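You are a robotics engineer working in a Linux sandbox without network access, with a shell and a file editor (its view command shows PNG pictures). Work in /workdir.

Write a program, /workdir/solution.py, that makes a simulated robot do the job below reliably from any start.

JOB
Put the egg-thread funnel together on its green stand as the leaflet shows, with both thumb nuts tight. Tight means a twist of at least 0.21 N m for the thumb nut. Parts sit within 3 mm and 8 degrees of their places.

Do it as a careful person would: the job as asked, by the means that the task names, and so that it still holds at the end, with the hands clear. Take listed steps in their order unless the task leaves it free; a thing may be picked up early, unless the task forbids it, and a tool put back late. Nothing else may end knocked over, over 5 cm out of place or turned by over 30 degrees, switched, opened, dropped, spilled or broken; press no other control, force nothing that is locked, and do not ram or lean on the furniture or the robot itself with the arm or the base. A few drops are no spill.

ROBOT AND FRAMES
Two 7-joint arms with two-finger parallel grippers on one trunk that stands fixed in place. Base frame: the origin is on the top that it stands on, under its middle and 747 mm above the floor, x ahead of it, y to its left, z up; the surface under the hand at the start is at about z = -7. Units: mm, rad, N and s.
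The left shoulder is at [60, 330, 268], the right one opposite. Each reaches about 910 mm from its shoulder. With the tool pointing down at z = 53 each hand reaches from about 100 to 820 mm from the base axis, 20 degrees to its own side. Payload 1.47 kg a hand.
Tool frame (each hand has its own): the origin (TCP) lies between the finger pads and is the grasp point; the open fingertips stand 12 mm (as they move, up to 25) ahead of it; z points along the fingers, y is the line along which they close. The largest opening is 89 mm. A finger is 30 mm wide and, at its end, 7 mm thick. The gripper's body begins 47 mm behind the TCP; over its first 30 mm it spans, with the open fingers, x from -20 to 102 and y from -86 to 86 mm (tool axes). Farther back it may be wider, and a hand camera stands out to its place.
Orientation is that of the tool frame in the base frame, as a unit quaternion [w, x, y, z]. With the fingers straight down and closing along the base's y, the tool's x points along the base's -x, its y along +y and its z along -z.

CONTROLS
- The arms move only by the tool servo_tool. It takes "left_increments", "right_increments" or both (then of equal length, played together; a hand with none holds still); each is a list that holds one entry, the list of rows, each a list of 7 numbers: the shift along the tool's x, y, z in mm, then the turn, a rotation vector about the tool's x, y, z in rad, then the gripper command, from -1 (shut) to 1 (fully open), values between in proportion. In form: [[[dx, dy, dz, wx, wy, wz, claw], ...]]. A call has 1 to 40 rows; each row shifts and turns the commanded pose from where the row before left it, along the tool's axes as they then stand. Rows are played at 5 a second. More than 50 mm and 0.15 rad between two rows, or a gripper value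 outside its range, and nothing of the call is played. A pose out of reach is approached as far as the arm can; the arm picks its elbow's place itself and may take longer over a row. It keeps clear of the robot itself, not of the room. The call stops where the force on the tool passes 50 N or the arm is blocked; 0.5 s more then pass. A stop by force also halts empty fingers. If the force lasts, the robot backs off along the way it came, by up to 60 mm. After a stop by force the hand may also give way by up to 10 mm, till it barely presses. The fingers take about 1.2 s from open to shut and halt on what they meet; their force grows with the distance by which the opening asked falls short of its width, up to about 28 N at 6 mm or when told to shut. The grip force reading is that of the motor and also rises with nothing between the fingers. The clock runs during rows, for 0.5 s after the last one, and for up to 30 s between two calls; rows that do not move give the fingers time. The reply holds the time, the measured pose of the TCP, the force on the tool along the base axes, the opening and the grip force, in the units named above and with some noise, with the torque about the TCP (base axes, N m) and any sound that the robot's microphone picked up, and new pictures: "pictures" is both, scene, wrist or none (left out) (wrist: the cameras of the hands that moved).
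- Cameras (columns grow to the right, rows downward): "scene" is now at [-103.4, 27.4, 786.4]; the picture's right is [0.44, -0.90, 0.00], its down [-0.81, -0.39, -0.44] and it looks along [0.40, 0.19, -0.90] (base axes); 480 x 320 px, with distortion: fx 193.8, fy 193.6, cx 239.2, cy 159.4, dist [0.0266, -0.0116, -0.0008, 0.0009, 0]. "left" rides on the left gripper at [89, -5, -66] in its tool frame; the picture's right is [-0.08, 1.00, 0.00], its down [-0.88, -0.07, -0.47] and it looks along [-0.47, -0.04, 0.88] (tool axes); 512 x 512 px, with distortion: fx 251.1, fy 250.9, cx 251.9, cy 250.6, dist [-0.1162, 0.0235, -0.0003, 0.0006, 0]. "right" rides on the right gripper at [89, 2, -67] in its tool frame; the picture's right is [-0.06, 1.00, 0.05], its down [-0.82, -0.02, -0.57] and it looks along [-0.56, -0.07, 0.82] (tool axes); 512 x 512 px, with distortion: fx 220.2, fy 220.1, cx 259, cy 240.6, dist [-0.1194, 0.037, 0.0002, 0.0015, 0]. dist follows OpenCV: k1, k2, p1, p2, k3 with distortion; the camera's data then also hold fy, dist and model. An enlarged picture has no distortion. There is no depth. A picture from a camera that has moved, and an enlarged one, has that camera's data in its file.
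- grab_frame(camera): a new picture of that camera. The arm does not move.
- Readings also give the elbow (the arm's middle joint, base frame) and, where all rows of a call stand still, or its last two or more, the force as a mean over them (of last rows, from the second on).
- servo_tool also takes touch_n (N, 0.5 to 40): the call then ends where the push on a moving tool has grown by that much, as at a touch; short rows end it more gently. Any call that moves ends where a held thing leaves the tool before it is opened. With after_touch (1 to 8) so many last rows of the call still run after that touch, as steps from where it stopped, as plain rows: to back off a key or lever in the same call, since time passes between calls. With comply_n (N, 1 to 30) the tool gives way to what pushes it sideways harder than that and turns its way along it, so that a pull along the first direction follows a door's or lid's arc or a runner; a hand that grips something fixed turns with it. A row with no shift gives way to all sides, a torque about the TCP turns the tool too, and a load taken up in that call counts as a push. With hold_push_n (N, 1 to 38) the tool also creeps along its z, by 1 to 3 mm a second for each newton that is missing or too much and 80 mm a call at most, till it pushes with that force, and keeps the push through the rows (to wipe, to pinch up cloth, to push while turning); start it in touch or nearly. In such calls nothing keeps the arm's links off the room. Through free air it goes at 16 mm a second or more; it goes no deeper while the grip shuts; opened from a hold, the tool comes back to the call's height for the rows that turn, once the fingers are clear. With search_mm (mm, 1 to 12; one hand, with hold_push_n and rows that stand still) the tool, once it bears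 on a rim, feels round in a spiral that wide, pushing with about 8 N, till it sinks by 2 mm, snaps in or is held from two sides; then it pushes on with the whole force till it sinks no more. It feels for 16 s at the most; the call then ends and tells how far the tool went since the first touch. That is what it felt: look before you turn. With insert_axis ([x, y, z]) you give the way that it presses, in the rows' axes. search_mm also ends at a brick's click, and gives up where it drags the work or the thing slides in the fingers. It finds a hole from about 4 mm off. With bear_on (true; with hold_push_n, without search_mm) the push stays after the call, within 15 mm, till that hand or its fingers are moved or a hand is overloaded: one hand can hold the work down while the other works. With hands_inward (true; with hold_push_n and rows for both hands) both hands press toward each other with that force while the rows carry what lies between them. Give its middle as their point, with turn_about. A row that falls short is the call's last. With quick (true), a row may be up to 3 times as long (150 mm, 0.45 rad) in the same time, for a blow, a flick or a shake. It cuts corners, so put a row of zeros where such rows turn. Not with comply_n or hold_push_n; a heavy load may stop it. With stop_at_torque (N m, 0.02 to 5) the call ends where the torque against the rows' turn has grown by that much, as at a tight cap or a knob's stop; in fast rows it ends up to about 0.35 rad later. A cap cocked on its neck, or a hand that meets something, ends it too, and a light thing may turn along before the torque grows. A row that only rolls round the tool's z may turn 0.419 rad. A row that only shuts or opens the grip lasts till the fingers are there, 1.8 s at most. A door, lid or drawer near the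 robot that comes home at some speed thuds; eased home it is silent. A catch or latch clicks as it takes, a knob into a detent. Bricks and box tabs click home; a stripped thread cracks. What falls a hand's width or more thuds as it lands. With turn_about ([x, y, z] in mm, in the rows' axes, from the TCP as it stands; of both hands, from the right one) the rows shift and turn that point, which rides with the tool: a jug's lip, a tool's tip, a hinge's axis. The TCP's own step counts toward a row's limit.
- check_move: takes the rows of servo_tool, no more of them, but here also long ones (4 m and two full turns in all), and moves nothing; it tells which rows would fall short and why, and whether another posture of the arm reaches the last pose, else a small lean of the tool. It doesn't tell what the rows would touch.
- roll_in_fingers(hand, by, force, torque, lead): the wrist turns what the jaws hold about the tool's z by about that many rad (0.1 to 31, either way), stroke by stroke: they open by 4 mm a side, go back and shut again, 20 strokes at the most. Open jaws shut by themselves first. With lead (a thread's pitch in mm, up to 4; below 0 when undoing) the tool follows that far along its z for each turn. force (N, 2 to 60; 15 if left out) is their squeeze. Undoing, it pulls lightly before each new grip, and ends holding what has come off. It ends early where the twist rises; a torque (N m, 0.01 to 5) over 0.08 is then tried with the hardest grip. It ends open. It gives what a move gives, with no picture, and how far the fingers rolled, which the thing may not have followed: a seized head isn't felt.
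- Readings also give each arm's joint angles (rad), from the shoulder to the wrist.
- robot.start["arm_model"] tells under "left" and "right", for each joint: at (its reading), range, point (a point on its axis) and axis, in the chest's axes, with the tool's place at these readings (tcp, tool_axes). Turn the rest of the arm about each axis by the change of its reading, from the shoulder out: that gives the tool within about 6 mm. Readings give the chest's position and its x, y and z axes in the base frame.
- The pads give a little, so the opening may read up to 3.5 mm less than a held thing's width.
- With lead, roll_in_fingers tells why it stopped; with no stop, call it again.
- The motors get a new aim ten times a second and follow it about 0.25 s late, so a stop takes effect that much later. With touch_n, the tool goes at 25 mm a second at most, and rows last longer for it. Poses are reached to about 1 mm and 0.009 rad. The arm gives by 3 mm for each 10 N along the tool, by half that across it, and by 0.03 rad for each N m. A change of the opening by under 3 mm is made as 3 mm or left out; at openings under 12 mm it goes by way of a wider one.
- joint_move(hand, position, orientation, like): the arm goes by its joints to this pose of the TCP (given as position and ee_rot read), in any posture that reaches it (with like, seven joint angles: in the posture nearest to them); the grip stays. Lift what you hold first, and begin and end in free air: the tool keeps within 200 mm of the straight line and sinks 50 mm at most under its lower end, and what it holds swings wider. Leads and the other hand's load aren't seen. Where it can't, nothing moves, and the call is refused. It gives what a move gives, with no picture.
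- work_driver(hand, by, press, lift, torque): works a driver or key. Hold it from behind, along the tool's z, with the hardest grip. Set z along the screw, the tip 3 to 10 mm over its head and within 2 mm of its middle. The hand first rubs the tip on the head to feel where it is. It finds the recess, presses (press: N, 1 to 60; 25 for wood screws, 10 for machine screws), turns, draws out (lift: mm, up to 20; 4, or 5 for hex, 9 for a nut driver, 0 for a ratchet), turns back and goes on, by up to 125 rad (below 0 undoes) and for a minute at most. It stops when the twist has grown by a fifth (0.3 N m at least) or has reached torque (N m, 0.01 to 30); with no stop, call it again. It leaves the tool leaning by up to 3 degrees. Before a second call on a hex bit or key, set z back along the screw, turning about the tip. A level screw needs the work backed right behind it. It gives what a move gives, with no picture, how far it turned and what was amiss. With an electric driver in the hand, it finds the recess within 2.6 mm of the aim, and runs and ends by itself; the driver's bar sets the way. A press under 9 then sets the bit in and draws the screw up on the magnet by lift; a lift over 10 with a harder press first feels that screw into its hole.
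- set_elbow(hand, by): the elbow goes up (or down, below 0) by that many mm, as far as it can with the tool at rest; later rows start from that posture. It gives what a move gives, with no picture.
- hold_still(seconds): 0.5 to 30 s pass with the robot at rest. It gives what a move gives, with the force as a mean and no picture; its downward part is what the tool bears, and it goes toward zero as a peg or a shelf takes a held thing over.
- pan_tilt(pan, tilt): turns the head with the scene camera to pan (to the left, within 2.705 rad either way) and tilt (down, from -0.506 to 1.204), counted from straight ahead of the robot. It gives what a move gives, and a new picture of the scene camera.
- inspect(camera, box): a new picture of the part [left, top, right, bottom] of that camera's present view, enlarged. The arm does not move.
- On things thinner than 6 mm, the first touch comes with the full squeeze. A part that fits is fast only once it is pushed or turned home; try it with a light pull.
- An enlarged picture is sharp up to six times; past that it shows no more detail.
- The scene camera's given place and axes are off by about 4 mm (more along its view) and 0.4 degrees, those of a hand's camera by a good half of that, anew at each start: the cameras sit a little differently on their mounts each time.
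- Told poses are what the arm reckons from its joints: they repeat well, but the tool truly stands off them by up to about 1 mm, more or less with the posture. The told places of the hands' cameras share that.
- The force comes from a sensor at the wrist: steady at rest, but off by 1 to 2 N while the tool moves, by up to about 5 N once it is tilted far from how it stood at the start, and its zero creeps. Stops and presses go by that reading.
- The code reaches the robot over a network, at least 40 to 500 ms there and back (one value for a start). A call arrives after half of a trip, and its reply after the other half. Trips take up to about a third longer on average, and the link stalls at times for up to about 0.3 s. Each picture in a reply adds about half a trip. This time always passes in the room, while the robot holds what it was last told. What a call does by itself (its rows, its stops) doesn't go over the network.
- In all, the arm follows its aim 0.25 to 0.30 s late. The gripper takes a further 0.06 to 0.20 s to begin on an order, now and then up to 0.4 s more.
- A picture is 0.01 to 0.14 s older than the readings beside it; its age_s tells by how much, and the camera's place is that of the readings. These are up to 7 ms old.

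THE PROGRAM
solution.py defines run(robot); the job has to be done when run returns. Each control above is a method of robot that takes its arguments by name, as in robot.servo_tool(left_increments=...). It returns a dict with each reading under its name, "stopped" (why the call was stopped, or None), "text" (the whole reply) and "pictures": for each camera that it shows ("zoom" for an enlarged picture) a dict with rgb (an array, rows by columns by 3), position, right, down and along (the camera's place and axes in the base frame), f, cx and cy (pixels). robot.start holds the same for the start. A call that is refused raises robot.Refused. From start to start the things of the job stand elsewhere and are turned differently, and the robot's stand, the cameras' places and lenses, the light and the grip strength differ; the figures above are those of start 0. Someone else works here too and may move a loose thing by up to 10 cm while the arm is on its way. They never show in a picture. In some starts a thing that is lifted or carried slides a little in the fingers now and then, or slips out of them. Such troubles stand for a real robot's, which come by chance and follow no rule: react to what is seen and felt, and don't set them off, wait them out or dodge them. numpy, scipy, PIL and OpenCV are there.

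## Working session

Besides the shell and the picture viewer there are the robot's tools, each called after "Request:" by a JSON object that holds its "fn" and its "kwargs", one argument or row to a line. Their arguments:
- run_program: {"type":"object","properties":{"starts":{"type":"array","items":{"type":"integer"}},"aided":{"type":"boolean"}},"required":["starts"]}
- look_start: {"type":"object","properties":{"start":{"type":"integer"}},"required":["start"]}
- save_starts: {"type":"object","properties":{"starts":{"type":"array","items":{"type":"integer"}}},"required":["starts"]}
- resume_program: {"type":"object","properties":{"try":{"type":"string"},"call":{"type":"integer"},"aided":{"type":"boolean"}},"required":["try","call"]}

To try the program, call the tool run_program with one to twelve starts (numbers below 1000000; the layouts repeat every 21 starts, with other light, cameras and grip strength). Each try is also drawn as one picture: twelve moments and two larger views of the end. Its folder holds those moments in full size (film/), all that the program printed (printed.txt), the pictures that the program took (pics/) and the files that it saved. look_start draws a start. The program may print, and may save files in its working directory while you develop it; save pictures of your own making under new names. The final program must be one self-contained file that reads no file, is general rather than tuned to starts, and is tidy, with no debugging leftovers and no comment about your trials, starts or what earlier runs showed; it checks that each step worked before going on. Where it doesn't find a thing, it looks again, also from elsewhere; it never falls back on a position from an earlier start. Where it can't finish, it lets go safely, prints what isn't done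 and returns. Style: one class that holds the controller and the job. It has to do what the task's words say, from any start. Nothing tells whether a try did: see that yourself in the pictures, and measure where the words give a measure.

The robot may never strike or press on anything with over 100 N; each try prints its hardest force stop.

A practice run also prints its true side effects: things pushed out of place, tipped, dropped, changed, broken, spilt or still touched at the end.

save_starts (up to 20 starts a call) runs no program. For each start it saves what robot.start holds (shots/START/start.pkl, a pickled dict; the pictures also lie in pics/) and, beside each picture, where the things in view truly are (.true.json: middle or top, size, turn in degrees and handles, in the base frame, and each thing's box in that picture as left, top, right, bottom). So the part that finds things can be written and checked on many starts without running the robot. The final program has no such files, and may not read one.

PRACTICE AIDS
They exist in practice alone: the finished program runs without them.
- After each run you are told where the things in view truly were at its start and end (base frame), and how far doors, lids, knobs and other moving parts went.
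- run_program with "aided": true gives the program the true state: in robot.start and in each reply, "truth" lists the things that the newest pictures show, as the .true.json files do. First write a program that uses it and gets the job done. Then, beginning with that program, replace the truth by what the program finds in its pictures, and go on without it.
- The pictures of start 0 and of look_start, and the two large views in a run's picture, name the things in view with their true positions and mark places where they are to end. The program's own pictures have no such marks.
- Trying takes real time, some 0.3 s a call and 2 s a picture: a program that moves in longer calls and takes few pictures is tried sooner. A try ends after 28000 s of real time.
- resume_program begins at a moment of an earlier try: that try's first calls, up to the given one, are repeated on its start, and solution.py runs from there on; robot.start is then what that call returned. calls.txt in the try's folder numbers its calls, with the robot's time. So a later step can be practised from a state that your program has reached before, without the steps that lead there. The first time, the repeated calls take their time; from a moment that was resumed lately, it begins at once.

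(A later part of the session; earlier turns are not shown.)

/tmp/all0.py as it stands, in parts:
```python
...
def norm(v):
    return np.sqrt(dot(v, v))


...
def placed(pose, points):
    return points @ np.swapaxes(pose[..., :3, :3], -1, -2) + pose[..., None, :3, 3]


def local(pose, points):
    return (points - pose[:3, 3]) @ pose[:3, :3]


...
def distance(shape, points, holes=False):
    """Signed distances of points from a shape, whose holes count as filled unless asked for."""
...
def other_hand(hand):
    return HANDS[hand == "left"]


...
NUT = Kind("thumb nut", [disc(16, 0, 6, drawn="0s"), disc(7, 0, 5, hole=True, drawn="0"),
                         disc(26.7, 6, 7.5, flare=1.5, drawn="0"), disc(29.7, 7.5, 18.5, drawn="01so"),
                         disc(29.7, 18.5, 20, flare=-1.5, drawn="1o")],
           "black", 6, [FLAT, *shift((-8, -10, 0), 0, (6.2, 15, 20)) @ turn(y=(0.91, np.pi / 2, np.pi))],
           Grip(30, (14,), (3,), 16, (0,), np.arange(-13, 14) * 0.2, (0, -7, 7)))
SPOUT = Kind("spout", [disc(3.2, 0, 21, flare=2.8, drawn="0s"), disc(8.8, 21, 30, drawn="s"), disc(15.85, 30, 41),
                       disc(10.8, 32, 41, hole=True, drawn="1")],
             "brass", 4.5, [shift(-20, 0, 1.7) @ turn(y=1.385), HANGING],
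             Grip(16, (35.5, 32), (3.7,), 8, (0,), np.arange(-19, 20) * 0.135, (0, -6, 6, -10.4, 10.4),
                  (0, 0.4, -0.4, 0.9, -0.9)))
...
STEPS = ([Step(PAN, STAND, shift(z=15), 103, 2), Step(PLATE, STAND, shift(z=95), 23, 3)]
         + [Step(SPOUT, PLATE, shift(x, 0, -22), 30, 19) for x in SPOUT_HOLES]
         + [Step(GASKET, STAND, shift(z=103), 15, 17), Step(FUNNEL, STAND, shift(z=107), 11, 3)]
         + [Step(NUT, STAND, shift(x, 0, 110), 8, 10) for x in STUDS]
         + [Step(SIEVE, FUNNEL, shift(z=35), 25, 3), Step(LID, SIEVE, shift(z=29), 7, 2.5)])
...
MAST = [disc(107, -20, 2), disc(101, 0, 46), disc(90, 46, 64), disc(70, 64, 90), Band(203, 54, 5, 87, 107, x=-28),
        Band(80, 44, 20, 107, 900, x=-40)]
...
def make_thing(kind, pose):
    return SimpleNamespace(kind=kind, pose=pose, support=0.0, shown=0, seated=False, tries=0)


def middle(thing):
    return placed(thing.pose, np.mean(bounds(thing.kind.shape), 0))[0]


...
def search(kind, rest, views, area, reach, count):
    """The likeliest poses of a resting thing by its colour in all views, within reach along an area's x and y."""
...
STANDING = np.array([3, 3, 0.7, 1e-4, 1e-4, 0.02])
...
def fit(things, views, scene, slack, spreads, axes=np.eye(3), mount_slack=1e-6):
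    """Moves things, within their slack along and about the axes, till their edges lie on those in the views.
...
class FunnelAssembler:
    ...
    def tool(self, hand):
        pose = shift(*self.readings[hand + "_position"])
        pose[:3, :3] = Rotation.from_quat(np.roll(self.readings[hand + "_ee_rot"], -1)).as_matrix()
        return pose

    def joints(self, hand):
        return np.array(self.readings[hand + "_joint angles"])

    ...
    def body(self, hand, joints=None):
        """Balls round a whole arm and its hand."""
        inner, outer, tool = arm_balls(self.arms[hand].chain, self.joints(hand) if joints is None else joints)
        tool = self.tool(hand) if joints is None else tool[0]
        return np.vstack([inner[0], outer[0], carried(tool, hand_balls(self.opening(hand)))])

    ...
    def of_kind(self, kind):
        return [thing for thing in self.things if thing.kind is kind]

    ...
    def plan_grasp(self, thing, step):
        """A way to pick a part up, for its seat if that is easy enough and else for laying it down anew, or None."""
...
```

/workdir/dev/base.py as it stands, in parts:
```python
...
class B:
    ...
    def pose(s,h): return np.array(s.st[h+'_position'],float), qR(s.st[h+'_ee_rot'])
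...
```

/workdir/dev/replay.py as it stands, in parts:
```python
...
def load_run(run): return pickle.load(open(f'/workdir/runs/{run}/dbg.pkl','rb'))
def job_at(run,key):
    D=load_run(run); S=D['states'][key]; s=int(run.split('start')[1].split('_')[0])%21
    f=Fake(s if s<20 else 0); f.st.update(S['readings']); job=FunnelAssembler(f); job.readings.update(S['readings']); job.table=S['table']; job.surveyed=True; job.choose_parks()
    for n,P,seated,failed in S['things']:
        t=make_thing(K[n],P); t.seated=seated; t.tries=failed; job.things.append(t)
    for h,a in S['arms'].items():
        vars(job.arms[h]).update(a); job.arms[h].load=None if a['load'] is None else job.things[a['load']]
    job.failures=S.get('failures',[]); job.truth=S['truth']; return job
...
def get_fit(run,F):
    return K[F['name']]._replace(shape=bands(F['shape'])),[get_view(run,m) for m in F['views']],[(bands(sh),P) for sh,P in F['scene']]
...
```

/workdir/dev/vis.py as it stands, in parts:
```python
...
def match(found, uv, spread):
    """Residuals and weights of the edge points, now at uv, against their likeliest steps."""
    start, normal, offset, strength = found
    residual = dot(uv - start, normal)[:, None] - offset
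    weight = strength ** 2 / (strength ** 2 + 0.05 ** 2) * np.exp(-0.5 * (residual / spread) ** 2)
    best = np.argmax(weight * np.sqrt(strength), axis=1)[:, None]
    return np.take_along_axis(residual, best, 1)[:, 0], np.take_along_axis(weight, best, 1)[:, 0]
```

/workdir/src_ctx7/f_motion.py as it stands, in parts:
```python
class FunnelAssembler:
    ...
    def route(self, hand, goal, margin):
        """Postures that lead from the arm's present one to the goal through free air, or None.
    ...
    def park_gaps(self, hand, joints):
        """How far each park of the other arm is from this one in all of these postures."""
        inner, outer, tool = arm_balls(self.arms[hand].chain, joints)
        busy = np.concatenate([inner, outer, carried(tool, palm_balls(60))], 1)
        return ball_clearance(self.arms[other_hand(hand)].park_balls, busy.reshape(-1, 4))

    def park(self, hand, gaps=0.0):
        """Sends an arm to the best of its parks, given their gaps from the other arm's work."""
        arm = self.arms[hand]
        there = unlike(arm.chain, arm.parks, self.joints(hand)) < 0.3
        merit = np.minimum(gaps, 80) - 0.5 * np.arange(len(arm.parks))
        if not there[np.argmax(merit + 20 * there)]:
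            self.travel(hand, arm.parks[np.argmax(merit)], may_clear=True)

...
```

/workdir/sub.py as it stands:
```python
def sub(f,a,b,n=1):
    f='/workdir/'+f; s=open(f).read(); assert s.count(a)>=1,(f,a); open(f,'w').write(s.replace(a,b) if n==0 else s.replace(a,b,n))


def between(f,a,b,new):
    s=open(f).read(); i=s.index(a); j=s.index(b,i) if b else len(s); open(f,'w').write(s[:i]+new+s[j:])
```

```bash
cd /workdir && export OMP_NUM_THREADS=1 OPENBLAS_NUM_THREADS=1 && cat > /tmp/a.py <<'E'
exec(open('/workdir/dev/replay.py').read())
run='034_start3'; D=load_run(run)
for n in (396,416,474,479,483,495,506):
    job=job_at(run,(n,'pick')); t=[t for t in job.of_kind(NUT) if abs(t.pose[0,3]-203)<3][0]; step=[s for s in STEPS if s.kind is NUT][n>450]
    g=job.plan_grasp(t,step); q=g.joints[-1]; B=job.body(g.hand,q); e=job_at(run,[k for k in D['states'] if k[1]=='error' and k[0]>n][0]); O=e.body('right')
    d=norm(B[:,None,:3]-O[None,:,:3])-B[:,None,3]-O[None,:,3]; i,j=np.unravel_index(d.argmin(),d.shape)
    Bn=e.body('left'); dn=norm(Bn[:,None,:3]-O[None,:,:3])-Bn[:,None,3]-O[None,:,3]
    m=distance(MAST,B[:,:3])-B[:,3]; mn=distance(MAST,Bn[:,:3])-Bn[:,3]
    print(n,g.hand,'goal',q,'arm gap %.0f'%d.min(),i,j,'mast %.0f'%m.min(),m.argmin(),'| got',e.joints('left'),'arm gap %.0f'%dn.min(),np.unravel_index(dn.argmin(),dn.shape),'mast %.0f'%mn.min(),mn.argmin(),Bn[mn.argmin()],e.tool('left')[:3,3],'right',e.joints('right'))
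E
python /tmp/a.py
```

```text
396 left goal [ 1.2   0.58  0.16  1.59 -0.1   0.98  1.16] arm gap -4 25 10 mast 74 16 | got [ 1.09  0.41  0.17  1.74 -0.1   1.01  0.85] arm gap 53 (np.int64(202), np.int64(9)) mast 109 16 [ 62.02 158.63 521.23  48.  ] [ 249.6 -206.9  151.1] right [-1.53 -0.1  -0.07  1.65 -0.01  1.59  0.  ]
416 left goal [ 1.15  0.58  0.22  1.59 -0.15  0.98  2.37] arm gap -4 25 10 mast 80 16 | got [1.08 0.62 0.16 1.54 0.   1.02 2.07] arm gap 61 (np.int64(210), np.int64(9)) mast 88 16 [ 87.51 115.09 483.77  48.  ] [ 258.6 -243.4  105.4] right [-1.53 -0.1  -0.07  1.65 -0.01  1.59  0.  ]
474 left goal [ 1.25  0.57  0.1   1.59 -0.07  0.98  2.71] arm gap -4 25 10 mast 69 16 | got [ 1.11  0.46  0.14  1.68 -0.08  1.    2.48] arm gap 52 (np.int64(210), np.int64(9)) mast 98 16 [ 65.47 144.63 511.11  48.  ] [ 252.7 -219.6  139.6] right [-1.52 -0.1  -0.07  1.65 -0.01  1.59  0.  ]
479 left goal [ 1.13  0.59  0.25  1.59 -0.17  0.99  1.59] arm gap -4 25 10 mast 82 16 | got [ 1.11  0.56  0.24  1.61 -0.16  0.99  1.82] arm gap 9 (np.int64(25), np.int64(10)) mast 87 16 [ 69.02 128.7  497.99  48.  ] [ 215.8 -249.2  117.9] right [-1.52 -0.1  -0.07  1.65 -0.01  1.59  0.  ]
483 left goal [ 1.16  0.58  0.21  1.59 -0.14  0.98 -0.39] arm gap -5 211 9 mast 79 16 | got [ 1.13  0.42  0.21  1.6  -0.13  1.13  0.08] arm gap 17 (np.int64(202), np.int64(9)) mast 95 17 [148.58  78.64 552.12  70.  ] [ 220.4 -231.6  188.2] right [-1.52 -0.1  -0.07  1.65 -0.01  1.59  0.  ]
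495 left goal [ 1.26  0.57  0.09  1.59 -0.06  0.98 -0.04] arm gap -4 25 10 mast 68 16 | got [ 1.2   0.43  0.12  1.61 -0.05  1.11 -0.18] arm gap 9 (np.int64(213), np.int64(9)) mast 88 17 [142.5   74.45 550.08  70.  ] [ 217.4 -233.6  183.9] right [-1.52 -0.1  -0.07  1.65 -0.01  1.59  0.  ]
506 left goal [ 1.27  0.57  0.08  1.59 -0.05  0.98 -2.8 ] arm gap -4 25 10 mast 68 16 | got [ 1.2   0.52  0.14  1.59 -0.09  1.03 -2.53] arm gap 2 (np.int64(207), np.int64(9)) mast 82 16 [ 54.81 132.34 501.24  48.  ] [ 214.8 -249.3  140. ] right [-1.52 -0.1  -0.08  1.65 -0.01  1.59  0.  ]
```

```bash
cd /workdir && export OMP_NUM_THREADS=1 OPENBLAS_NUM_THREADS=1 && python - <<'E'
from sub import sub
sub('src/f_motion.py','merit = np.minimum(gaps, 80) - 0.5 * np.arange(len(arm.parks))','merit = np.minimum(gaps, 80) + 4 * np.minimum(gaps, 30) - 0.5 * np.arange(len(arm.parks))')
E
cat > /tmp/a.py <<'E'
exec(open('/workdir/dev/replay.py').read())
for run,n,x in (('034_start3',156,65.3),('034_start3',312,65.3),('034_start16',198,76.8),('034_start16',254,76.8)):
    D=load_run(run); job=job_at(run,(n,'pick')); t=[t for t in job.of_kind(SPOUT) if abs(middle(t)[0]-x)<3][0]; step=STEPS[sum(t.seated for t in job.things)]
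    g=job.plan_grasp(t,step); q=g.joints[-1]; pg=job.park_gaps(g.hand,g.joints); print('parks',pg.round(0))
    job.park(other_hand(g.hand),pg); B=job.body(g.hand,q); O=job.body('right')
    d=norm(B[:,None,:3]-O[None,:,:3])-B[:,None,3]-O[None,:,3]; i,j=np.unravel_index(d.argmin(),d.shape)
    m=distance(MAST,B[:,:3])-B[:,3]; t0=time.time()
    print(n,g.hand,'goal',q,'arm gap %.0f'%d.min(),i,j,'mast %.0f'%m.min(),m.argmin(),'from',job.joints('left'),'right',job.joints('right'),[job.route(g.hand,q,mg) is not None for mg in (25,10)],time.time()-t0)
E
python /tmp/a.py
```

```text
parks [38. 38. 38. 38. 38. 38. 38. 38. 38. 38. 38. 38. 38. 38. 38. 38. 38. 38. 38. 38. 38. 38. 38. 38. 38. 38. 38. 38. 38. 38. 38. 38. 30. 38. 38. 25. 38. 30. 26. 38. 25. 30. 26. 25. 26.]
156 left goal [ 2.4   0.91 -0.59  1.5  -0.4   1.57  2.31] arm gap 35 202 4 mast 15 17 from [ 0.55 -0.71 -0.01  2.82 -0.01  1.03 -1.25] right [-1.54 -0.85 -0.03  2.15 -0.02  1.84  0.04] [False, True] 11.442893743515015
parks [36. 36. 36. 36. 36. 36. 36. 36. 36. 33. 36. 36. 36. 36. 27. 36. 36. 36. 36. 35. 36. 36. 36. 36. 36. 36. 36. 36. 32. 36. 36. 36. 28. 36. 32. 25. 36. 28. 25. 32. 25. 28. 25. 25. 25.]
312 left goal [ 2.67  0.91 -1.    1.7  -0.    1.31  2.05] arm gap 49 202 4 mast 35 19 from [ 0.05 -0.36  0.2   2.48  0.23  1.39  0.3 ] right [-1.55 -0.85 -0.02  2.15 -0.02  1.84  0.03] [False, True] 13.666698217391968
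parks [ 48.  48.  48.  48.  48.  26.  48.  48.  48.   9.  48.  48.  48.  48.  -1.  48.  48.  48.  48.  -2.  48.  48.  48.  48.  -4.  48.  48.  48.  -8.  48.  48.  37.  -5.  48.  31.  -7.  48.  20. -11.
   7.  28.  -2.  15.   1.  40.]
198 left goal [ 2.47  1.11 -1.03  1.4   0.19  1.79  2.23] arm gap 49 25 1 mast 21 17 from [ 0.57  0.23 -0.5   2.23  0.65  1.87  0.33] right [-1.65 -0.51  0.04  2.    0.02  1.64 -0.02] [False, False] 12.455525875091553
parks [ 27.  46.   4.  46.  46. -12.  46.  46.  46. -18.  46.  46.  46.  46. -10.  46.  46.  46.  44. -15.  46.  46.  46.  35. -26.  46.  46.  24. -30.  46.  46.  15. -31.  41.   4. -44.  31. -12. -47.
 -26.  -2. -35. -17. -28.  14.]
254 left goal [ 2.65  1.05 -1.25  1.68  0.42  1.57  2.1 ] arm gap 49 24 0 mast 17 19 from [-0.02  0.36 -0.03  2.12  0.53  1.96  0.32] right [-1.65 -0.51  0.04  2.    0.02  1.64 -0.02] [False, False] 12.963677406311035
```

```bash
cd /workdir && export OMP_NUM_THREADS=1 OPENBLAS_NUM_THREADS=1 && cat dev/showfit.py; cat src/e_fit.py; grep -h "fit sight_host" runs/034*/log.txt | awk '{print $(NF>0?0:0)}' | sed 's/.*sup \([0-9.]*\).*/\1/' | sort -n | head -12 | tr '\n' ' '
```

```text
exec(open('/workdir/dev/replay.py').read())
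# usage: showfit.py run:n[:who] ...
ims=[]
for a in sys.argv[1:]:
    run,n,*who=a.split(':')
    for F in load_run(run)['fits']:
        if F['n']==int(n) and (not who or F['who']==who[0]):
            k,vs,sc=get_fit(run,F)
            for v in vs:
                im=overlay(v,k,F['after'],sc); cv2.putText(im,'%s %s %s %.2f'%(run[:3]+run[9:],n,F['who'],F['support']),(4,16),0,0.5,(255,255,255),1); ims.append(im)
sheet(ims,min(len(ims),3 if len(ims)<7 else 4),sc=1 if len(ims)<7 else 0.75)
# Fitting things to edges

# How far a thing is likely to be off along and about three axes
RESTING = np.array([6, 6, 0.3, 1e-4, 1e-4, 0.15])
LEVEL = np.array([6, 6, 3, 1e-4, 1e-4, 0.15])
LOOSE = np.array([6, 6, 3, 0.1, 0.1, 0.15])
STANDING = np.array([3, 3, 0.7, 1e-4, 1e-4, 0.02])
SEATED = np.array([1, 1, 3, 0.02, 0.02, 0.01])
HELD = np.array([3, 0.7, 2, 0.015, 0.05, 0.03])


def hidden(shape, points, eye):
    """Which of the points a shape hides from the eye."""
    way = eye - points + 1e-9
    ends = (np.array(bounds(shape))[:, None] - points) / way
    first, last = np.maximum(ends.min(0).max(1), 0.7 / norm(way)), np.minimum(ends.max(0).min(1), 1)
    crossed = first < last
    if crossed.any():
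        along = first[crossed, None] + (last - first)[crossed, None] * np.linspace(0, 1, 32) ** 1.5
        probes = points[crossed, None] + along[..., None] * way[crossed, None]
        crossed[crossed] = np.any(distance(shape, probes, holes=True) < -0.3, 1)
    return crossed


def in_the_open(points, eye, scene):
    """Which of the points none of the (shape, pose) pairs hides from the eye."""
    keep = np.full(len(points), True)
    for shape, pose in scene:
        if keep.any():
            keep[keep] = ~hidden(shape, local(pose, points[keep]), local(pose, eye))
    return keep


def edges(shape, eye, step, pixel):
    """Points on those edges of a shape that face the eye, and their tangents."""
    found = []
    for band in shape:
        height, axis = band.z1 - band.z0, eye[:2] - (band.x, band.y)
        foot, normal = rim(band, step)
        rise, tangent = band.flare * normal + height * UP, cross(UP, normal)
        wall_seen = (dot(normal - UP * band.flare / height, eye - foot) > 0) != band.hole
        distinct = (np.abs(dot(rise, unit(cross(tangent, eye - foot)))) > 3 * pixel) & ("o" not in band.drawn)
        for end, points, face_seen in (("0", foot, eye[2] < band.z0), ("1", foot + rise, eye[2] > band.z1)):
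            keep = (end in band.drawn) & ((wall_seen != face_seen) | wall_seen & (distinct | band.hole))
            found.append((points[keep], tangent[keep]))
        lean = (band.corner + band.flare * (eye[2] - band.z0) / height) / norm(axis)
        if "s" in band.drawn and band.length == 2 * band.corner and not band.hole and abs(lean) < 1:
            share = np.linspace(0, 1, 2 * max(2, int(height / step)) + 1)[1::2, None]
            for angle in np.arctan2(axis[1], axis[0]) + np.array([1, -1]) * np.arccos(lean):
                normal = np.array([np.cos(angle), np.sin(angle), 0])
                rise = band.flare * normal + height * UP
                found.append(((band.x, band.y, band.z0) + band.corner * normal + share * rise, unit(rise) + 0 * share))
    return [np.concatenate(part) for part in zip(*found)]


def visible_edges(view, thing, scene):
    """Points and tangents of the edges of a thing that neither it, the robot nor the (shape, pose) pairs hide."""
    shape, eye = thing.kind.shape, view.eye[:3, 3]
    pixel = norm(eye - middle(thing)) / view.focal[0]
    step = max(np.ptp(bounds(shape), axis=0).max() / 70, 2.5 * pixel)
    points, tangents = edges(shape, local(thing.pose, eye), step, pixel)
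    points, tangents = placed(thing.pose, points), tangents @ thing.pose[:3, :3].T
    keep = in_picture(view, pixels(view, points), 5) & ~behind_balls(eye, points, view.balls, 1)
    keep[keep] = in_the_open(points[keep], eye, [(shape, thing.pose)] + view.loads + scene)
    return points[keep], tangents[keep]


def steps_across(view, points, tangents, spread):
    """For each edge point: pixels across its edge per mm, and offsets and strengths of nearby steps in colour."""
    uv = pixels(view, points)
    along = unit(pixels(view, points + 0.1 * tangents) - uv)
    across = along[:, ::-1] * (1, -1)
    slope = np.stack([dot(pixels(view, points + 0.1 * axis) - uv, across) / 0.1 for axis in np.eye(3)], -1)
    width = max(spread * np.median(norm(slope)), 0.9)
    offsets = np.arange(-int(5 * width) - 4, int(5 * width) + 5) / 2
    line = uv[:, None] + offsets[:, None] * across[:, None]
    before, profile, after = (sample(view.tone, line + side * along[:, None]) for side in (-1.2, 0, 1.2))
    profile = (before + profile + after) / 3
    change = norm(profile[:, 2:] - profile[:, :-2])
    a, b, c = change[:, :-2], change[:, 1:-1], change[:, 2:]
    strength = np.where((b > a) & (b >= c), np.maximum(b - 0.5 * norm(after - before)[:, 2:-2], 0), 0)
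    offsets = offsets[2:-2] + 0.25 * (a - c) / np.minimum(a - 2 * b + c, -1e-9)
    best = np.argsort(-strength, 1)[:, :4]
    return slope, np.take_along_axis(offsets, best, 1), np.take_along_axis(strength, best, 1), width


def twists(points, slope, centre, axes):
    """Pixels that edge points move for shifts along and turns about axes through a centre."""
    return np.c_[slope @ axes, cross(points - centre, slope) @ axes]


def fit(things, views, scene, slack, spreads, axes=np.eye(3), mount_slack=1e-6):
    """Moves things, within their slack along and about the axes, till their edges lie on those in the views.

    Each spread is one round's reach in mm. Sets each thing's support, the share of its edges that were
    found, and returns by how much the hand cameras seem to sit off their assumed places.
    """
    count = len(things) + len(HANDS)
    stiffness = np.r_[np.resize(slack, 6 * len(things)), np.resize(mount_slack, 12)] ** -2.0
    total, errors = np.zeros(6 * count), {hand: shift() for hand in HANDS}
    for spread in spreads:
        terms = []
        for i, thing in enumerate(things):
            others = scene + [(other.kind.shape, other.pose) for other in things if other is not thing]
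            for view in views:
                points, tangents = visible_edges(view, thing, others) if in_sight(view, thing) else ((), ())
                if len(points) > 3:
                    slope, *steps = steps_across(view, points, tangents, spread)
                    columns = np.r_[6 * i + np.arange(6), 6 * (len(things) + HANDS.index(view.camera)) + np.arange(6)]
                    terms.append((i, columns, *steps, np.c_[twists(points, slope, middle(thing), axes),
                                                            -twists(points, slope, view.eye[:3, 3], view.eye[:3, :3])]))
        change = np.zeros(6 * count)
        for _ in range(4):
            matrix, pull, found = np.diag(stiffness), -stiffness * (total + change), np.zeros((2, len(things)))
            for i, columns, offsets, strengths, width, moves in terms:
                misses = offsets - (moves @ change[columns])[:, None]
                weights = strengths ** 2 / (strengths ** 2 + 0.05 ** 2) * np.exp(-0.5 * (misses / width) ** 2)
                best = np.arange(len(misses)), np.argmax(weights * np.sqrt(strengths), 1)
                weighted = moves.T * weights[best] * 0.3 / (width ** 2 + 1)
                matrix[np.ix_(columns, columns)] += weighted @ moves
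                pull[columns] += weighted @ misses[best]
                found[:, i] += weights[best].sum(), len(misses)
            change += np.linalg.solve(matrix, pull)
        total += change
        for thing, step, matched, shown in zip(things, change.reshape(-1, 6), *found):
            centre = middle(thing)
            thing.pose = shift(*centre + axes @ step[:3]) @ turn(*axes @ step[3:]) @ shift(*-centre) @ thing.pose
            thing.support, thing.shown = matched / (shown + 5), shown
        for hand, step in zip(HANDS, change.reshape(-1, 6)[len(things):]):
            errors[hand] = errors[hand] @ shift(*step[:3]) @ turn(*step[3:])
            for view in views:
                view.eye = view.eye @ shift(*step[:3]) @ turn(*step[3:]) if view.camera == hand else view.eye
    return errors


def best_fit(kind, poses, views, scene, slack, axes=np.eye(3)):
    """The thing that fits the views best from one of these poses; later ones are tried only while it fits badly."""
    things = [make_thing(kind, pose) for pose in poses]
    for thing in things:
        if things[0].support < 0.55:
            fit([thing], views, scene, slack, np.array([0.35, 0.2, 0.1, 0.05]) * kind.grain, axes)
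    return max(things, key=lambda thing: thing.support)


def in_sight(view, thing):
    """Whether a view may show a thing, and not from too flat an angle."""
    size, way = norm(np.ptp(bounds(thing.kind.shape), axis=0)) / 2, view.eye[:3, 3] - middle(thing)
    near = in_picture(view, pixels(view, middle(thing)), -size * view.focal[0] / norm(way))
    return near and (norm(way) < 350 or unit(way)[2] > 0.6)


0.35 0.39 0.46 0.48 0.48 0.51 0.51 0.51 0.52 0.52 0.54 0.54 
```

```bash
cd /workdir && export OMP_NUM_THREADS=1 OPENBLAS_NUM_THREADS=1 && grep -n "def sheet" -A6 dev/lib.py | head -10; python dev/showfit.py 034_start16:322 034_start14:353 034_start14:448 034_start14:452
```

```text
8:def sheet(ims,cols,path='/tmp/a.png',sc=1):
9-    h=max(i.shape[0] for i in ims); w=max(i.shape[1] for i in ims); rows=-(-len(ims)//cols)
10-    M=np.zeros((rows*h,cols*w,3),np.uint8)
11-    for k,i in enumerate(ims): M[k//cols*h:k//cols*h+i.shape[0],k%cols*w:k%cols*w+i.shape[1]]=i
12-    cv2.imwrite(path,cv2.resize(M,None,fx=sc,fy=sc,interpolation=cv2.INTER_AREA))
13-def yaw_of(T): return np.degrees(np.arctan2(T[1,0],T[0,0]))
14-def dataset(n):
```

View /tmp/a.png

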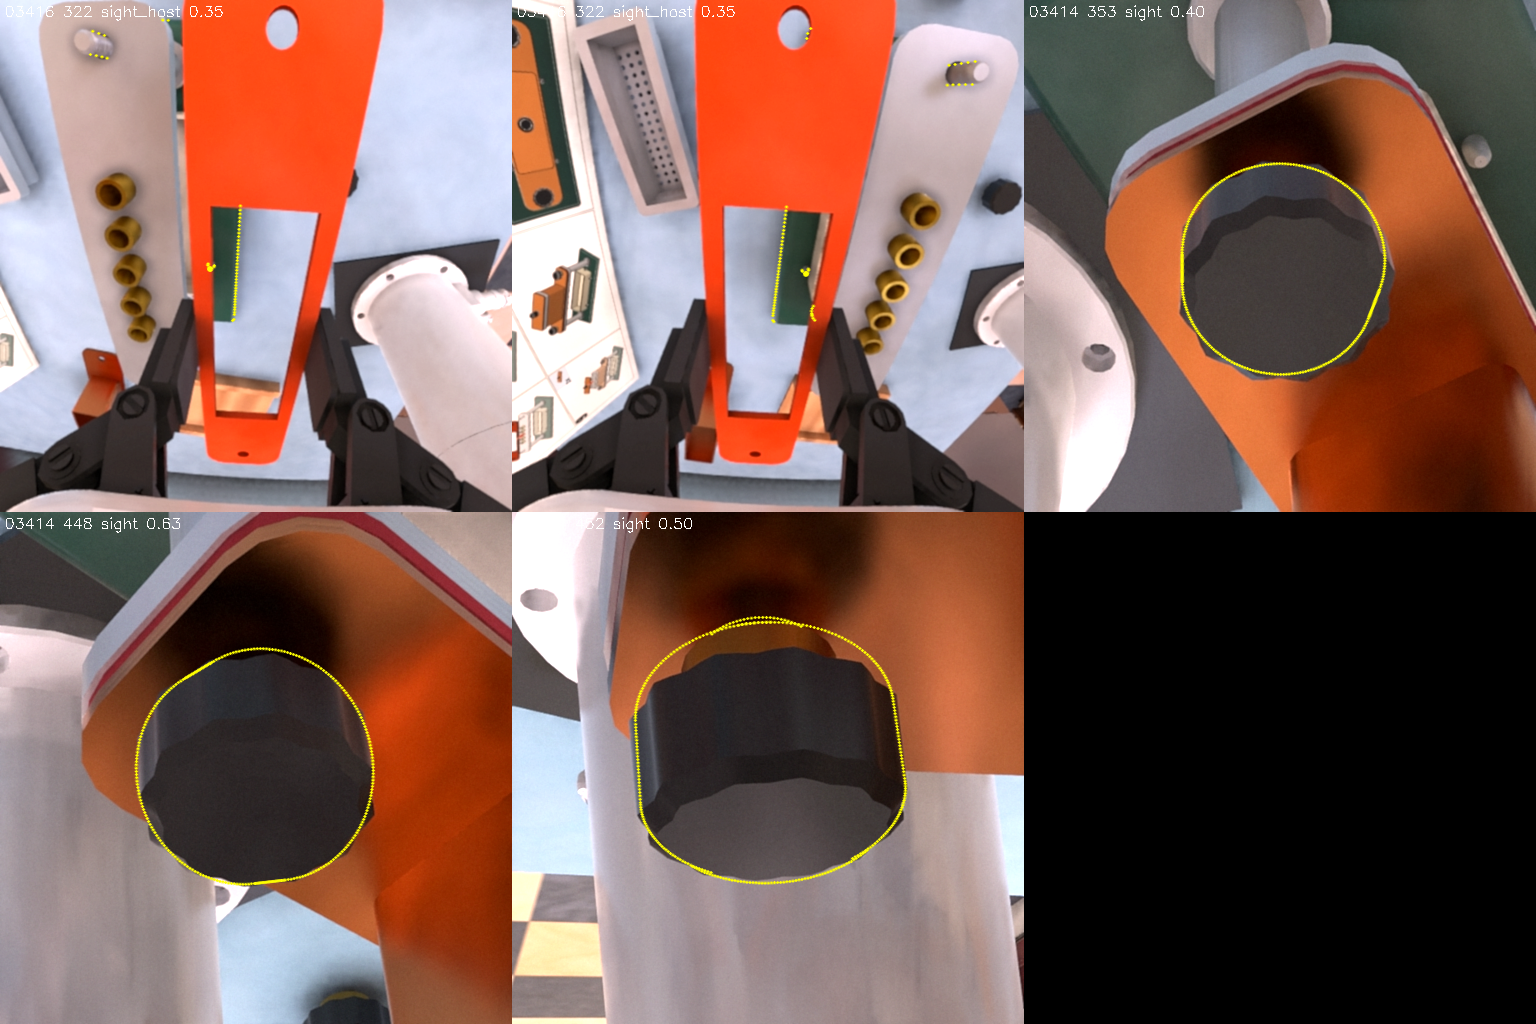

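```bash
cd /workdir && cat > dev/stats.py <<'E'
import sys,re,glob,collections
rows=collections.defaultdict(list)
for pat in sys.argv[1:]:
  for f in sorted(glob.glob(f'/workdir/runs/{pat}*/log.txt')):
    cur=None
    for l in open(f):
        m=re.match(r'\d+ seat (.*?) p',l)
        if m: cur=dict(n=0,host=0,load=0,chk=0,last=0); rows[m[1]].append(cur)
        if re.match(r'\d+ (pick|do_step)',l): cur=None
        if cur is None: continue
        s=re.search(r'sup ([\d.]+)',l)
        if 'lower left' in l: cur['n']+=1; cur['last']=float(l.split()[3])
        if 'sight_host' in l and not cur['host']: cur['host']=float(s[1])
        if 'sight_load' in l: cur['load']=float(s[1])
        if 'check_seat' in l: cur['chk']=float(s[1])
for k,v in rows.items():
    print(k,len(v),'lowers',dict(collections.Counter(c['n'] for c in v)),'| min host',sorted(c['host'] for c in v if c['host'])[:3],'load',sorted(c['load'] for c in v if c['load'])[:3],'chk',sorted(c['chk'] for c in v if c['chk'])[:3],'left',sorted(c['last'] for c in v)[-3:])
E
python dev/stats.py 034 028 027
```

```text
drip 15 lowers {1: 11, 0: 2, 3: 1, 4: 1} | min host [0.6, 0.61, 0.62] load [0.66, 0.71, 0.72] chk [0.67, 0.72, 0.73] left [2.0, 2.1, 2.2]
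spout 82 lowers {1: 75, 0: 7} | min host [0.45, 0.46, 0.51] load [0.2, 0.59, 0.6] chk [0.58, 0.59, 0.6] left [3.3, 7.7, 8.9]
gasket 11 lowers {1: 9, 4: 1, 5: 1} | min host [0.35, 0.39, 0.4] load [0.74, 0.75, 0.76] chk [0.69, 0.71, 0.72] left [8.8, 9.0, 9.6]
funnel 11 lowers {1: 9, 7: 1, 3: 1} | min host [0.46, 0.51, 0.51] load [0.65, 0.67, 0.68] chk [0.62, 0.63, 0.65] left [2.6, 2.6, 3.9]
thumb nut 27 lowers {1: 22, 0: 5} | min host [0.65, 0.66, 0.68] load [0.64, 0.65, 0.66] chk [0.5, 0.56, 0.57] left [11.0, 11.0, 11.7]
sieve 9 lowers {1: 9} | min host [0.64, 0.64, 0.65] load [0.67, 0.69, 0.71] chk [0.73, 0.74, 0.79] left [1.7, 2.0, 2.6]
lid 9 lowers {1: 9} | min host [0.76, 0.77, 0.77] load [0.7, 0.75, 0.76] chk [0.62, 0.62, 0.72] left [1.4, 1.7, 1.8]
```

```bash
cd /workdir && python - <<'E'
import glob,re
for f in sorted(glob.glob('runs/034*/log.txt')+glob.glob('runs/028*/log.txt')+glob.glob('runs/027*/log.txt')):
    txt=re.split(r'(?m)^(?=\d+ do_step)',open(f).read())
    for b in txt:
        if b.count('lower left')>1: print(f); print('\n'.join(l[:150] for l in b.split('\n') if 'hold w' not in l and 'do_step' not in l))
E
```

```text
runs/027_start17/log.txt
66 seat drip pan p17 ^0 t 152
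73   fit sight_host stand sup 0.66 moved [-0.   0.1  0.1] [ 0. -0.  0.] err [1.8 0.1 0.1] tilt 0.0/0
74   fit sight_load drip pan sup 0.83 moved [ 0.2  0.  -0.3] [ 0.1  0.  -0.3] err [ 1.  -0.2  1.2] tilt 0.1/0
76   lower left 6.9 False [-0.4, 0.4, -1.3] [-0.05, 0.05, 0.06]
78   lower left 8.5 False [0.4, 0.4, -1.0] [-0.06, 0.06, 0.03]
80   lower left 7.9 False [0.3, 1.0, -0.5] [-0.04, 0.06, 0.02]
82   lower left 1.1 False [0.3, 0.0, 0.0] [0.0, 0.09, 0.05]
82 let_go w 54.0 f 25.2 z 14.9 t 183
85   fit sight_host stand sup 0.48 moved [-0.7  0.2  0.1] [-0.  -0.  -0.2] err [1.1 0.3 0.3] tilt 0.0/0
86   fit check_seat drip pan sup 0.81 moved [-0.4 -0.   0.6] [ 0.2 -0.1  0.1] err [0.7 0.3 1.8] tilt 0.3/0

runs/027_start17/log.txt
326 seat gasket p0 ^6 t 624
334   fit sight_host stand sup 0.40 moved [-0.5  0.7  0.2] [ 0.   0.  -0.2] err [ 1.3  0.1 -0.6] tilt 0.0/0
335   fit sight_load gasket sup 0.78 moved [-0.5 -0.  -0. ] [-0.2 -0.1 -0. ] err [ 0.2 -0.8  0.7] tilt 0.3/0
337   lower left 9.9 False [0.1, -0.2, -0.3] [0.05, 0.04, 0.0]
339   lower left 9.0 False [0.1, -0.7, 0.3] [0.07, 0.08, -0.01]
341   lower left 8.9 False [0.4, -0.4, -0.1] [0.06, 0.09, -0.01]
343   lower left 0.1 True [-0.1, -0.3, -0.4] [0.07, 0.03, -0.01]
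343 let_go w 55.3 f 23.7 z 108.7 t 650
346   fit sight_host stand sup 0.66 moved [-0.4  0.1  0.3] [-0.  -0.   0.3] err [ 0.9  0.2 -0.3] tilt 0.0/0
347   fit check_seat gasket sup 0.69 moved [-0.7 -0.1  1.2] [-0.2 -0.2 -0.1] err [0.2 0.1 0.9] tilt 0.3/0

runs/027_start7/log.txt
324 seat gasket p8 ^8 t 560
335   fit sight_host stand sup 0.54 moved [-1.2 -0.   0.3] [-0.   0.  -0.4] err [ 0.5  1.4 -0.3] tilt 0.0/0
336   fit sight_load gasket sup 0.83 moved [-0.3  0.5 -0.2] [-0.  -0.1 -0.2] err [-0.3  0.2  0.3] tilt 0.1/0
338   lower left 8.7 False [-0.9, 0.0, -0.4] [-0.01, -0.12, -0.01]
340   lower left 7.4 False [-0.9, -0.1, -0.3] [0.01, -0.14, -0.02]
342   lower left 6.7 False [-0.5, 0.2, -0.4] [-0.05, -0.06, 0.0]
344   lower left 5.8 False [-0.7, 0.2, -0.4] [-0.04, -0.1, -0.01]
346   lower left 5.0 False [-0.8, 0.2, -0.5] [-0.03, -0.1, -0.02]
346 let_go w 47.2 f 4.2 z 115.3 t 594
349   fit sight_host stand sup 0.79 moved [ 0.1 -0.8  0.1] [ 0.  -0.   0.2] err [ 0.7  0.7 -0.3] tilt 0.0/0
350   fit check_seat gasket sup 0.81 moved [0.6 0.3 0.2] [ 0.1 -0.   0.1] err [ 0.3  0.  -0.1] tilt 0.1/0

runs/034_start14/log.txt
302 seat funnel p-0 ^0 t 491
308   fit sight_host stand sup 0.54 moved [ 0.1  0.1 -0. ] [-0.  -0.   0.6] err [-0.3  0.4  0.2] tilt 0.0/0
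309   fit sight_load funnel sup 0.69 moved [-0.3 -0.2 -0.3] [-0.2  0.  -0.1] err [-0.3  0.   0.1] tilt 0.3/0
311   lower left 12.2 False [-0.6, -0.4, -3.5] [0.03, -0.01, -0.03]
313   lower left 11.9 False [-0.4, -0.1, -3.3] [0.02, -0.04, 0.01]
315   lower left 12.1 False [0.2, -1.3, -2.8] [-0.05, -0.06, 0.02]
317   lower left 13.5 False [-0.2, 0.0, -3.5] [0.02, -0.02, 0.01]
319   lower left 11.5 False [-0.1, -0.7, -3.4] [0.02, -0.03, 0.01]
321   lower left 13.3 False [-0.2, -0.2, -3.5] [0.04, -0.01, 0.01]
323   lower left 1.5 False [-0.1, 0.1, -3.0] [-0.02, -0.06, 0.05]
323 let_go w 44.9 f 27.6 z 107.2 t 522
326   fit sight_host stand sup 0.76 moved [-0.  -0.4 -0.1] [-0.  -0.  -0.5] err [-0.4  0.   0.1] tilt 0.0/0
327   fit check_seat funnel sup 0.62 moved [0.4 0.3 0.1] [-0.1 -0.5 -0.4] err [0.1 0.3 0.2] tilt 0.5/0

runs/034_start3/log.txt
109 seat drip pan p10 ^0 t 206
119   fit sight_host stand sup 0.76 moved [-0.   0.1 -0.1] [-0.  -0.  -0.1] err [ 0.1 -0.2  0.2] tilt 0.0/0
120   fit sight_load drip pan sup 0.86 moved [ 0.5 -0.2  0.1] [ 0.   0.  -0.1] err [ 0.7 -0.4  0.6] tilt 0.0/0
122   lower left 5.9 False [-0.1, -0.9, -1.4] [0.11, -0.01, 0.01]
124   lower left 8.7 False [-0.1, -1.7, -1.0] [0.1, 0.02, 0.01]
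126   lower left 0.5 False [-0.3, -0.3, 1.2] [0.2, 0.13, 0.02]
126 let_go w 53.8 f 27.2 z 14.3 t 237
129   fit sight_host stand sup 0.61 moved [-0.1 -0.2 -0.1] [-0. -0.  0.] err [ 0.1 -0.4  0.1] tilt 0.0/0
130   fit check_seat drip pan sup 0.91 moved [-0.4 -0.4 -0.5] [-0.  -0.2  0.2] err [0.7 0.2 0.6] tilt 0.2/0

runs/034_start3/log.txt
378 seat funnel p-0 ^0 t 641
385   fit sight_host stand sup 0.60 moved [ 0.7 -0.3  0. ] [-0.  -0.   0.2] err [ 0.7 -0.4  0.2] tilt 0.0/0
386   fit sight_load funnel sup 0.74 moved [0.1 0.  0.4] [-0.  -0.3  0.1] err [0.5 0.3 0.3] tilt 0.1/0
388   lower left 12.5 False [0.0, 0.3, -3.6] [-0.01, 0.1, -0.04]
390   lower left 12.6 False [0.4, 0.3, -3.6] [0.03, 0.06, 0.01]
392   lower left 1.8 False [0.2, -0.2, -3.4] [0.07, 0.05, -0.01]
392 let_go w 44.9 f 27.7 z 107.7 t 661
395   fit sight_host stand sup 0.81 moved [-0.2  0.4  0. ] [-0.  -0.  -0.2] err [ 0.5 -0.   0.2] tilt 0.0/0
396   fit check_seat funnel sup 0.76 moved [-0.4  0.2  0.3] [-0.5 -0.   0.4] err [ 0.1 -0.9  0.6] tilt 0.5/0
```

```bash
cd /workdir && export OMP_NUM_THREADS=1 OPENBLAS_NUM_THREADS=1 && cat > /tmp/a.py <<'E'
exec(open('/workdir/dev/replay.py').read())
res={}
for f in sorted(glob.glob('/workdir/runs/034*/dbg.pkl')+glob.glob('/workdir/runs/028*/dbg.pkl')):
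    run=f.split('/')[-2]; F=load_run(run)['fits']
    hs=[x for x in F if x['who']=='sight_host' and x['name']=='stand']
    for i,x in enumerate(F):
        if x['who']=='sight_host' and x['name']=='stand' and i+1<len(F) and F[i+1]['who']=='sight_load' and F[i+1]['name'] in('gasket','funnel'):
            ref=[y['after'] for y in hs if y['support']>0.65 and abs(y['n']-x['n'])<150]; ref=np.mean(ref,0)
            k,vs,sc=get_fit(run,x); out=[]
            strips=[(sh,P) for sh,P in sc if sh[0].length==244 and P[2,3]>60]; rest=[(sh,P) for sh,P in sc if not(sh[0].length==244 and P[2,3]>60)]
            raised=[b._replace(z0=b.z0+z,z1=b.z1+z) for (sh,P) in strips for z in [round(P[2,3]-x['before'][2,3])] for b in sh]
            for name,shape,scene in (('stand',k.shape,sc),('strips',raised,rest+[(k.shape,x['before'])]),('both',k.shape+raised,rest)):
                t=make_thing(k._replace(shape=shape),x['before']); fit([t],vs,scene,STANDING,(3,1.5,0.8,0.4))
                e=local(ref,placed(t.pose,np.array([(-106,0,118),(106,0,118.)])))-np.array([(-106,0,118),(106,0,118.)])
                res.setdefault(name,[]).append(np.r_[e[:,0].mean(),e[:,1].mean(),(e[1,1]-e[0,1])/2,t.support]); out.append('%s %s'%(name,res[name][-1]))
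            print(run,F[i+1]['name'],*out)
for k,v in res.items(): v=np.array(v); print(k,np.sqrt((v[:,:3]**2).mean(0)),v[:,3].min())
E
python /tmp/a.py
```

```text
028_start0 gasket stand [ 0.19 -0.45 -0.13  0.48] strips [ 1.04 -0.89  0.4   0.8 ] both [ 1.03 -0.77  0.26  0.62]
028_start0 funnel stand [-0.13 -0.35  0.12  0.65] strips [-0.35 -0.74  0.35  0.83] both [-0.3  -0.73  0.34  0.79]
028_start7 gasket stand [-0.11 -0.21  0.5   0.45] strips [ 0.32 -0.63  0.3   0.67] both [-0.11 -0.59  0.37  0.57]
028_start7 funnel stand [ 0.   -0.09 -0.2   0.65] strips [ 0.2   0.15 -0.07  0.78] both [ 0.17  0.13 -0.1   0.74]
034_start1 gasket stand [ 0.33 -0.57  0.11  0.39] strips [ 0.53 -0.9   0.29  0.54] both [ 0.35 -0.87  0.3   0.47]
034_start1 funnel stand [ 0.28 -0.51  0.01  0.46] strips [-0.34 -1.11  0.35  0.76] both [-0.23 -1.09  0.36  0.68]
034_start11 gasket stand [-0.19 -0.25  1.11  0.56] strips [ 0.48 -1.28  0.11  0.64] both [ 0.41 -0.76  0.48  0.55]
034_start11 funnel stand [-0.33  0.24  0.21  0.66] strips [-0.25 -0.14 -0.59  0.83] both [-0.31 -0.   -0.39  0.77]
034_start13 gasket stand [-0.26 -0.26 -0.17  0.56] strips [-0.32  0.15 -0.22  0.62] both [-0.32  0.05 -0.29  0.58]
034_start13 funnel stand [-0.13 -0.27  0.29  0.65] strips [-0.41 -0.16 -0.01  0.87] both [-0.38 -0.16  0.03  0.81]
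034_start14 gasket stand [-0.65  1.06  0.44  0.62] strips [-0.73  1.12 -0.57  0.61] both [-0.67  0.91 -0.38  0.62]
034_start14 funnel stand [-0.63  0.89  0.66  0.54] strips [ 0.19  1.32 -0.68  0.83] both [ 0.12  1.13 -0.48  0.74]
034_start16 gasket stand [ 0.41  0.6  -0.88  0.35] strips [ 0.59  0.79 -0.03  0.52] both [ 0.54  0.76 -0.11  0.44]
034_start16 funnel stand [0.24 0.43 0.19 0.51] strips [ 0.56 -0.17  0.25  0.73] both [ 0.5  -0.15  0.25  0.66]
034_start3 gasket stand [0.03 0.21 0.15 0.57] strips [0.73 0.98 0.12 0.6 ] both [0.51 0.85 0.29 0.53]
034_start3 funnel stand [0.06 0.62 0.31 0.6 ] strips [0.7  0.53 0.01 0.82] both [0.56 0.53 0.02 0.75]
stand [0.31 0.51 0.45] 0.3526034523523253
strips [0.53 0.81 0.34] 0.5226687578661161
both [0.46 0.69 0.31] 0.4418713149494461
```

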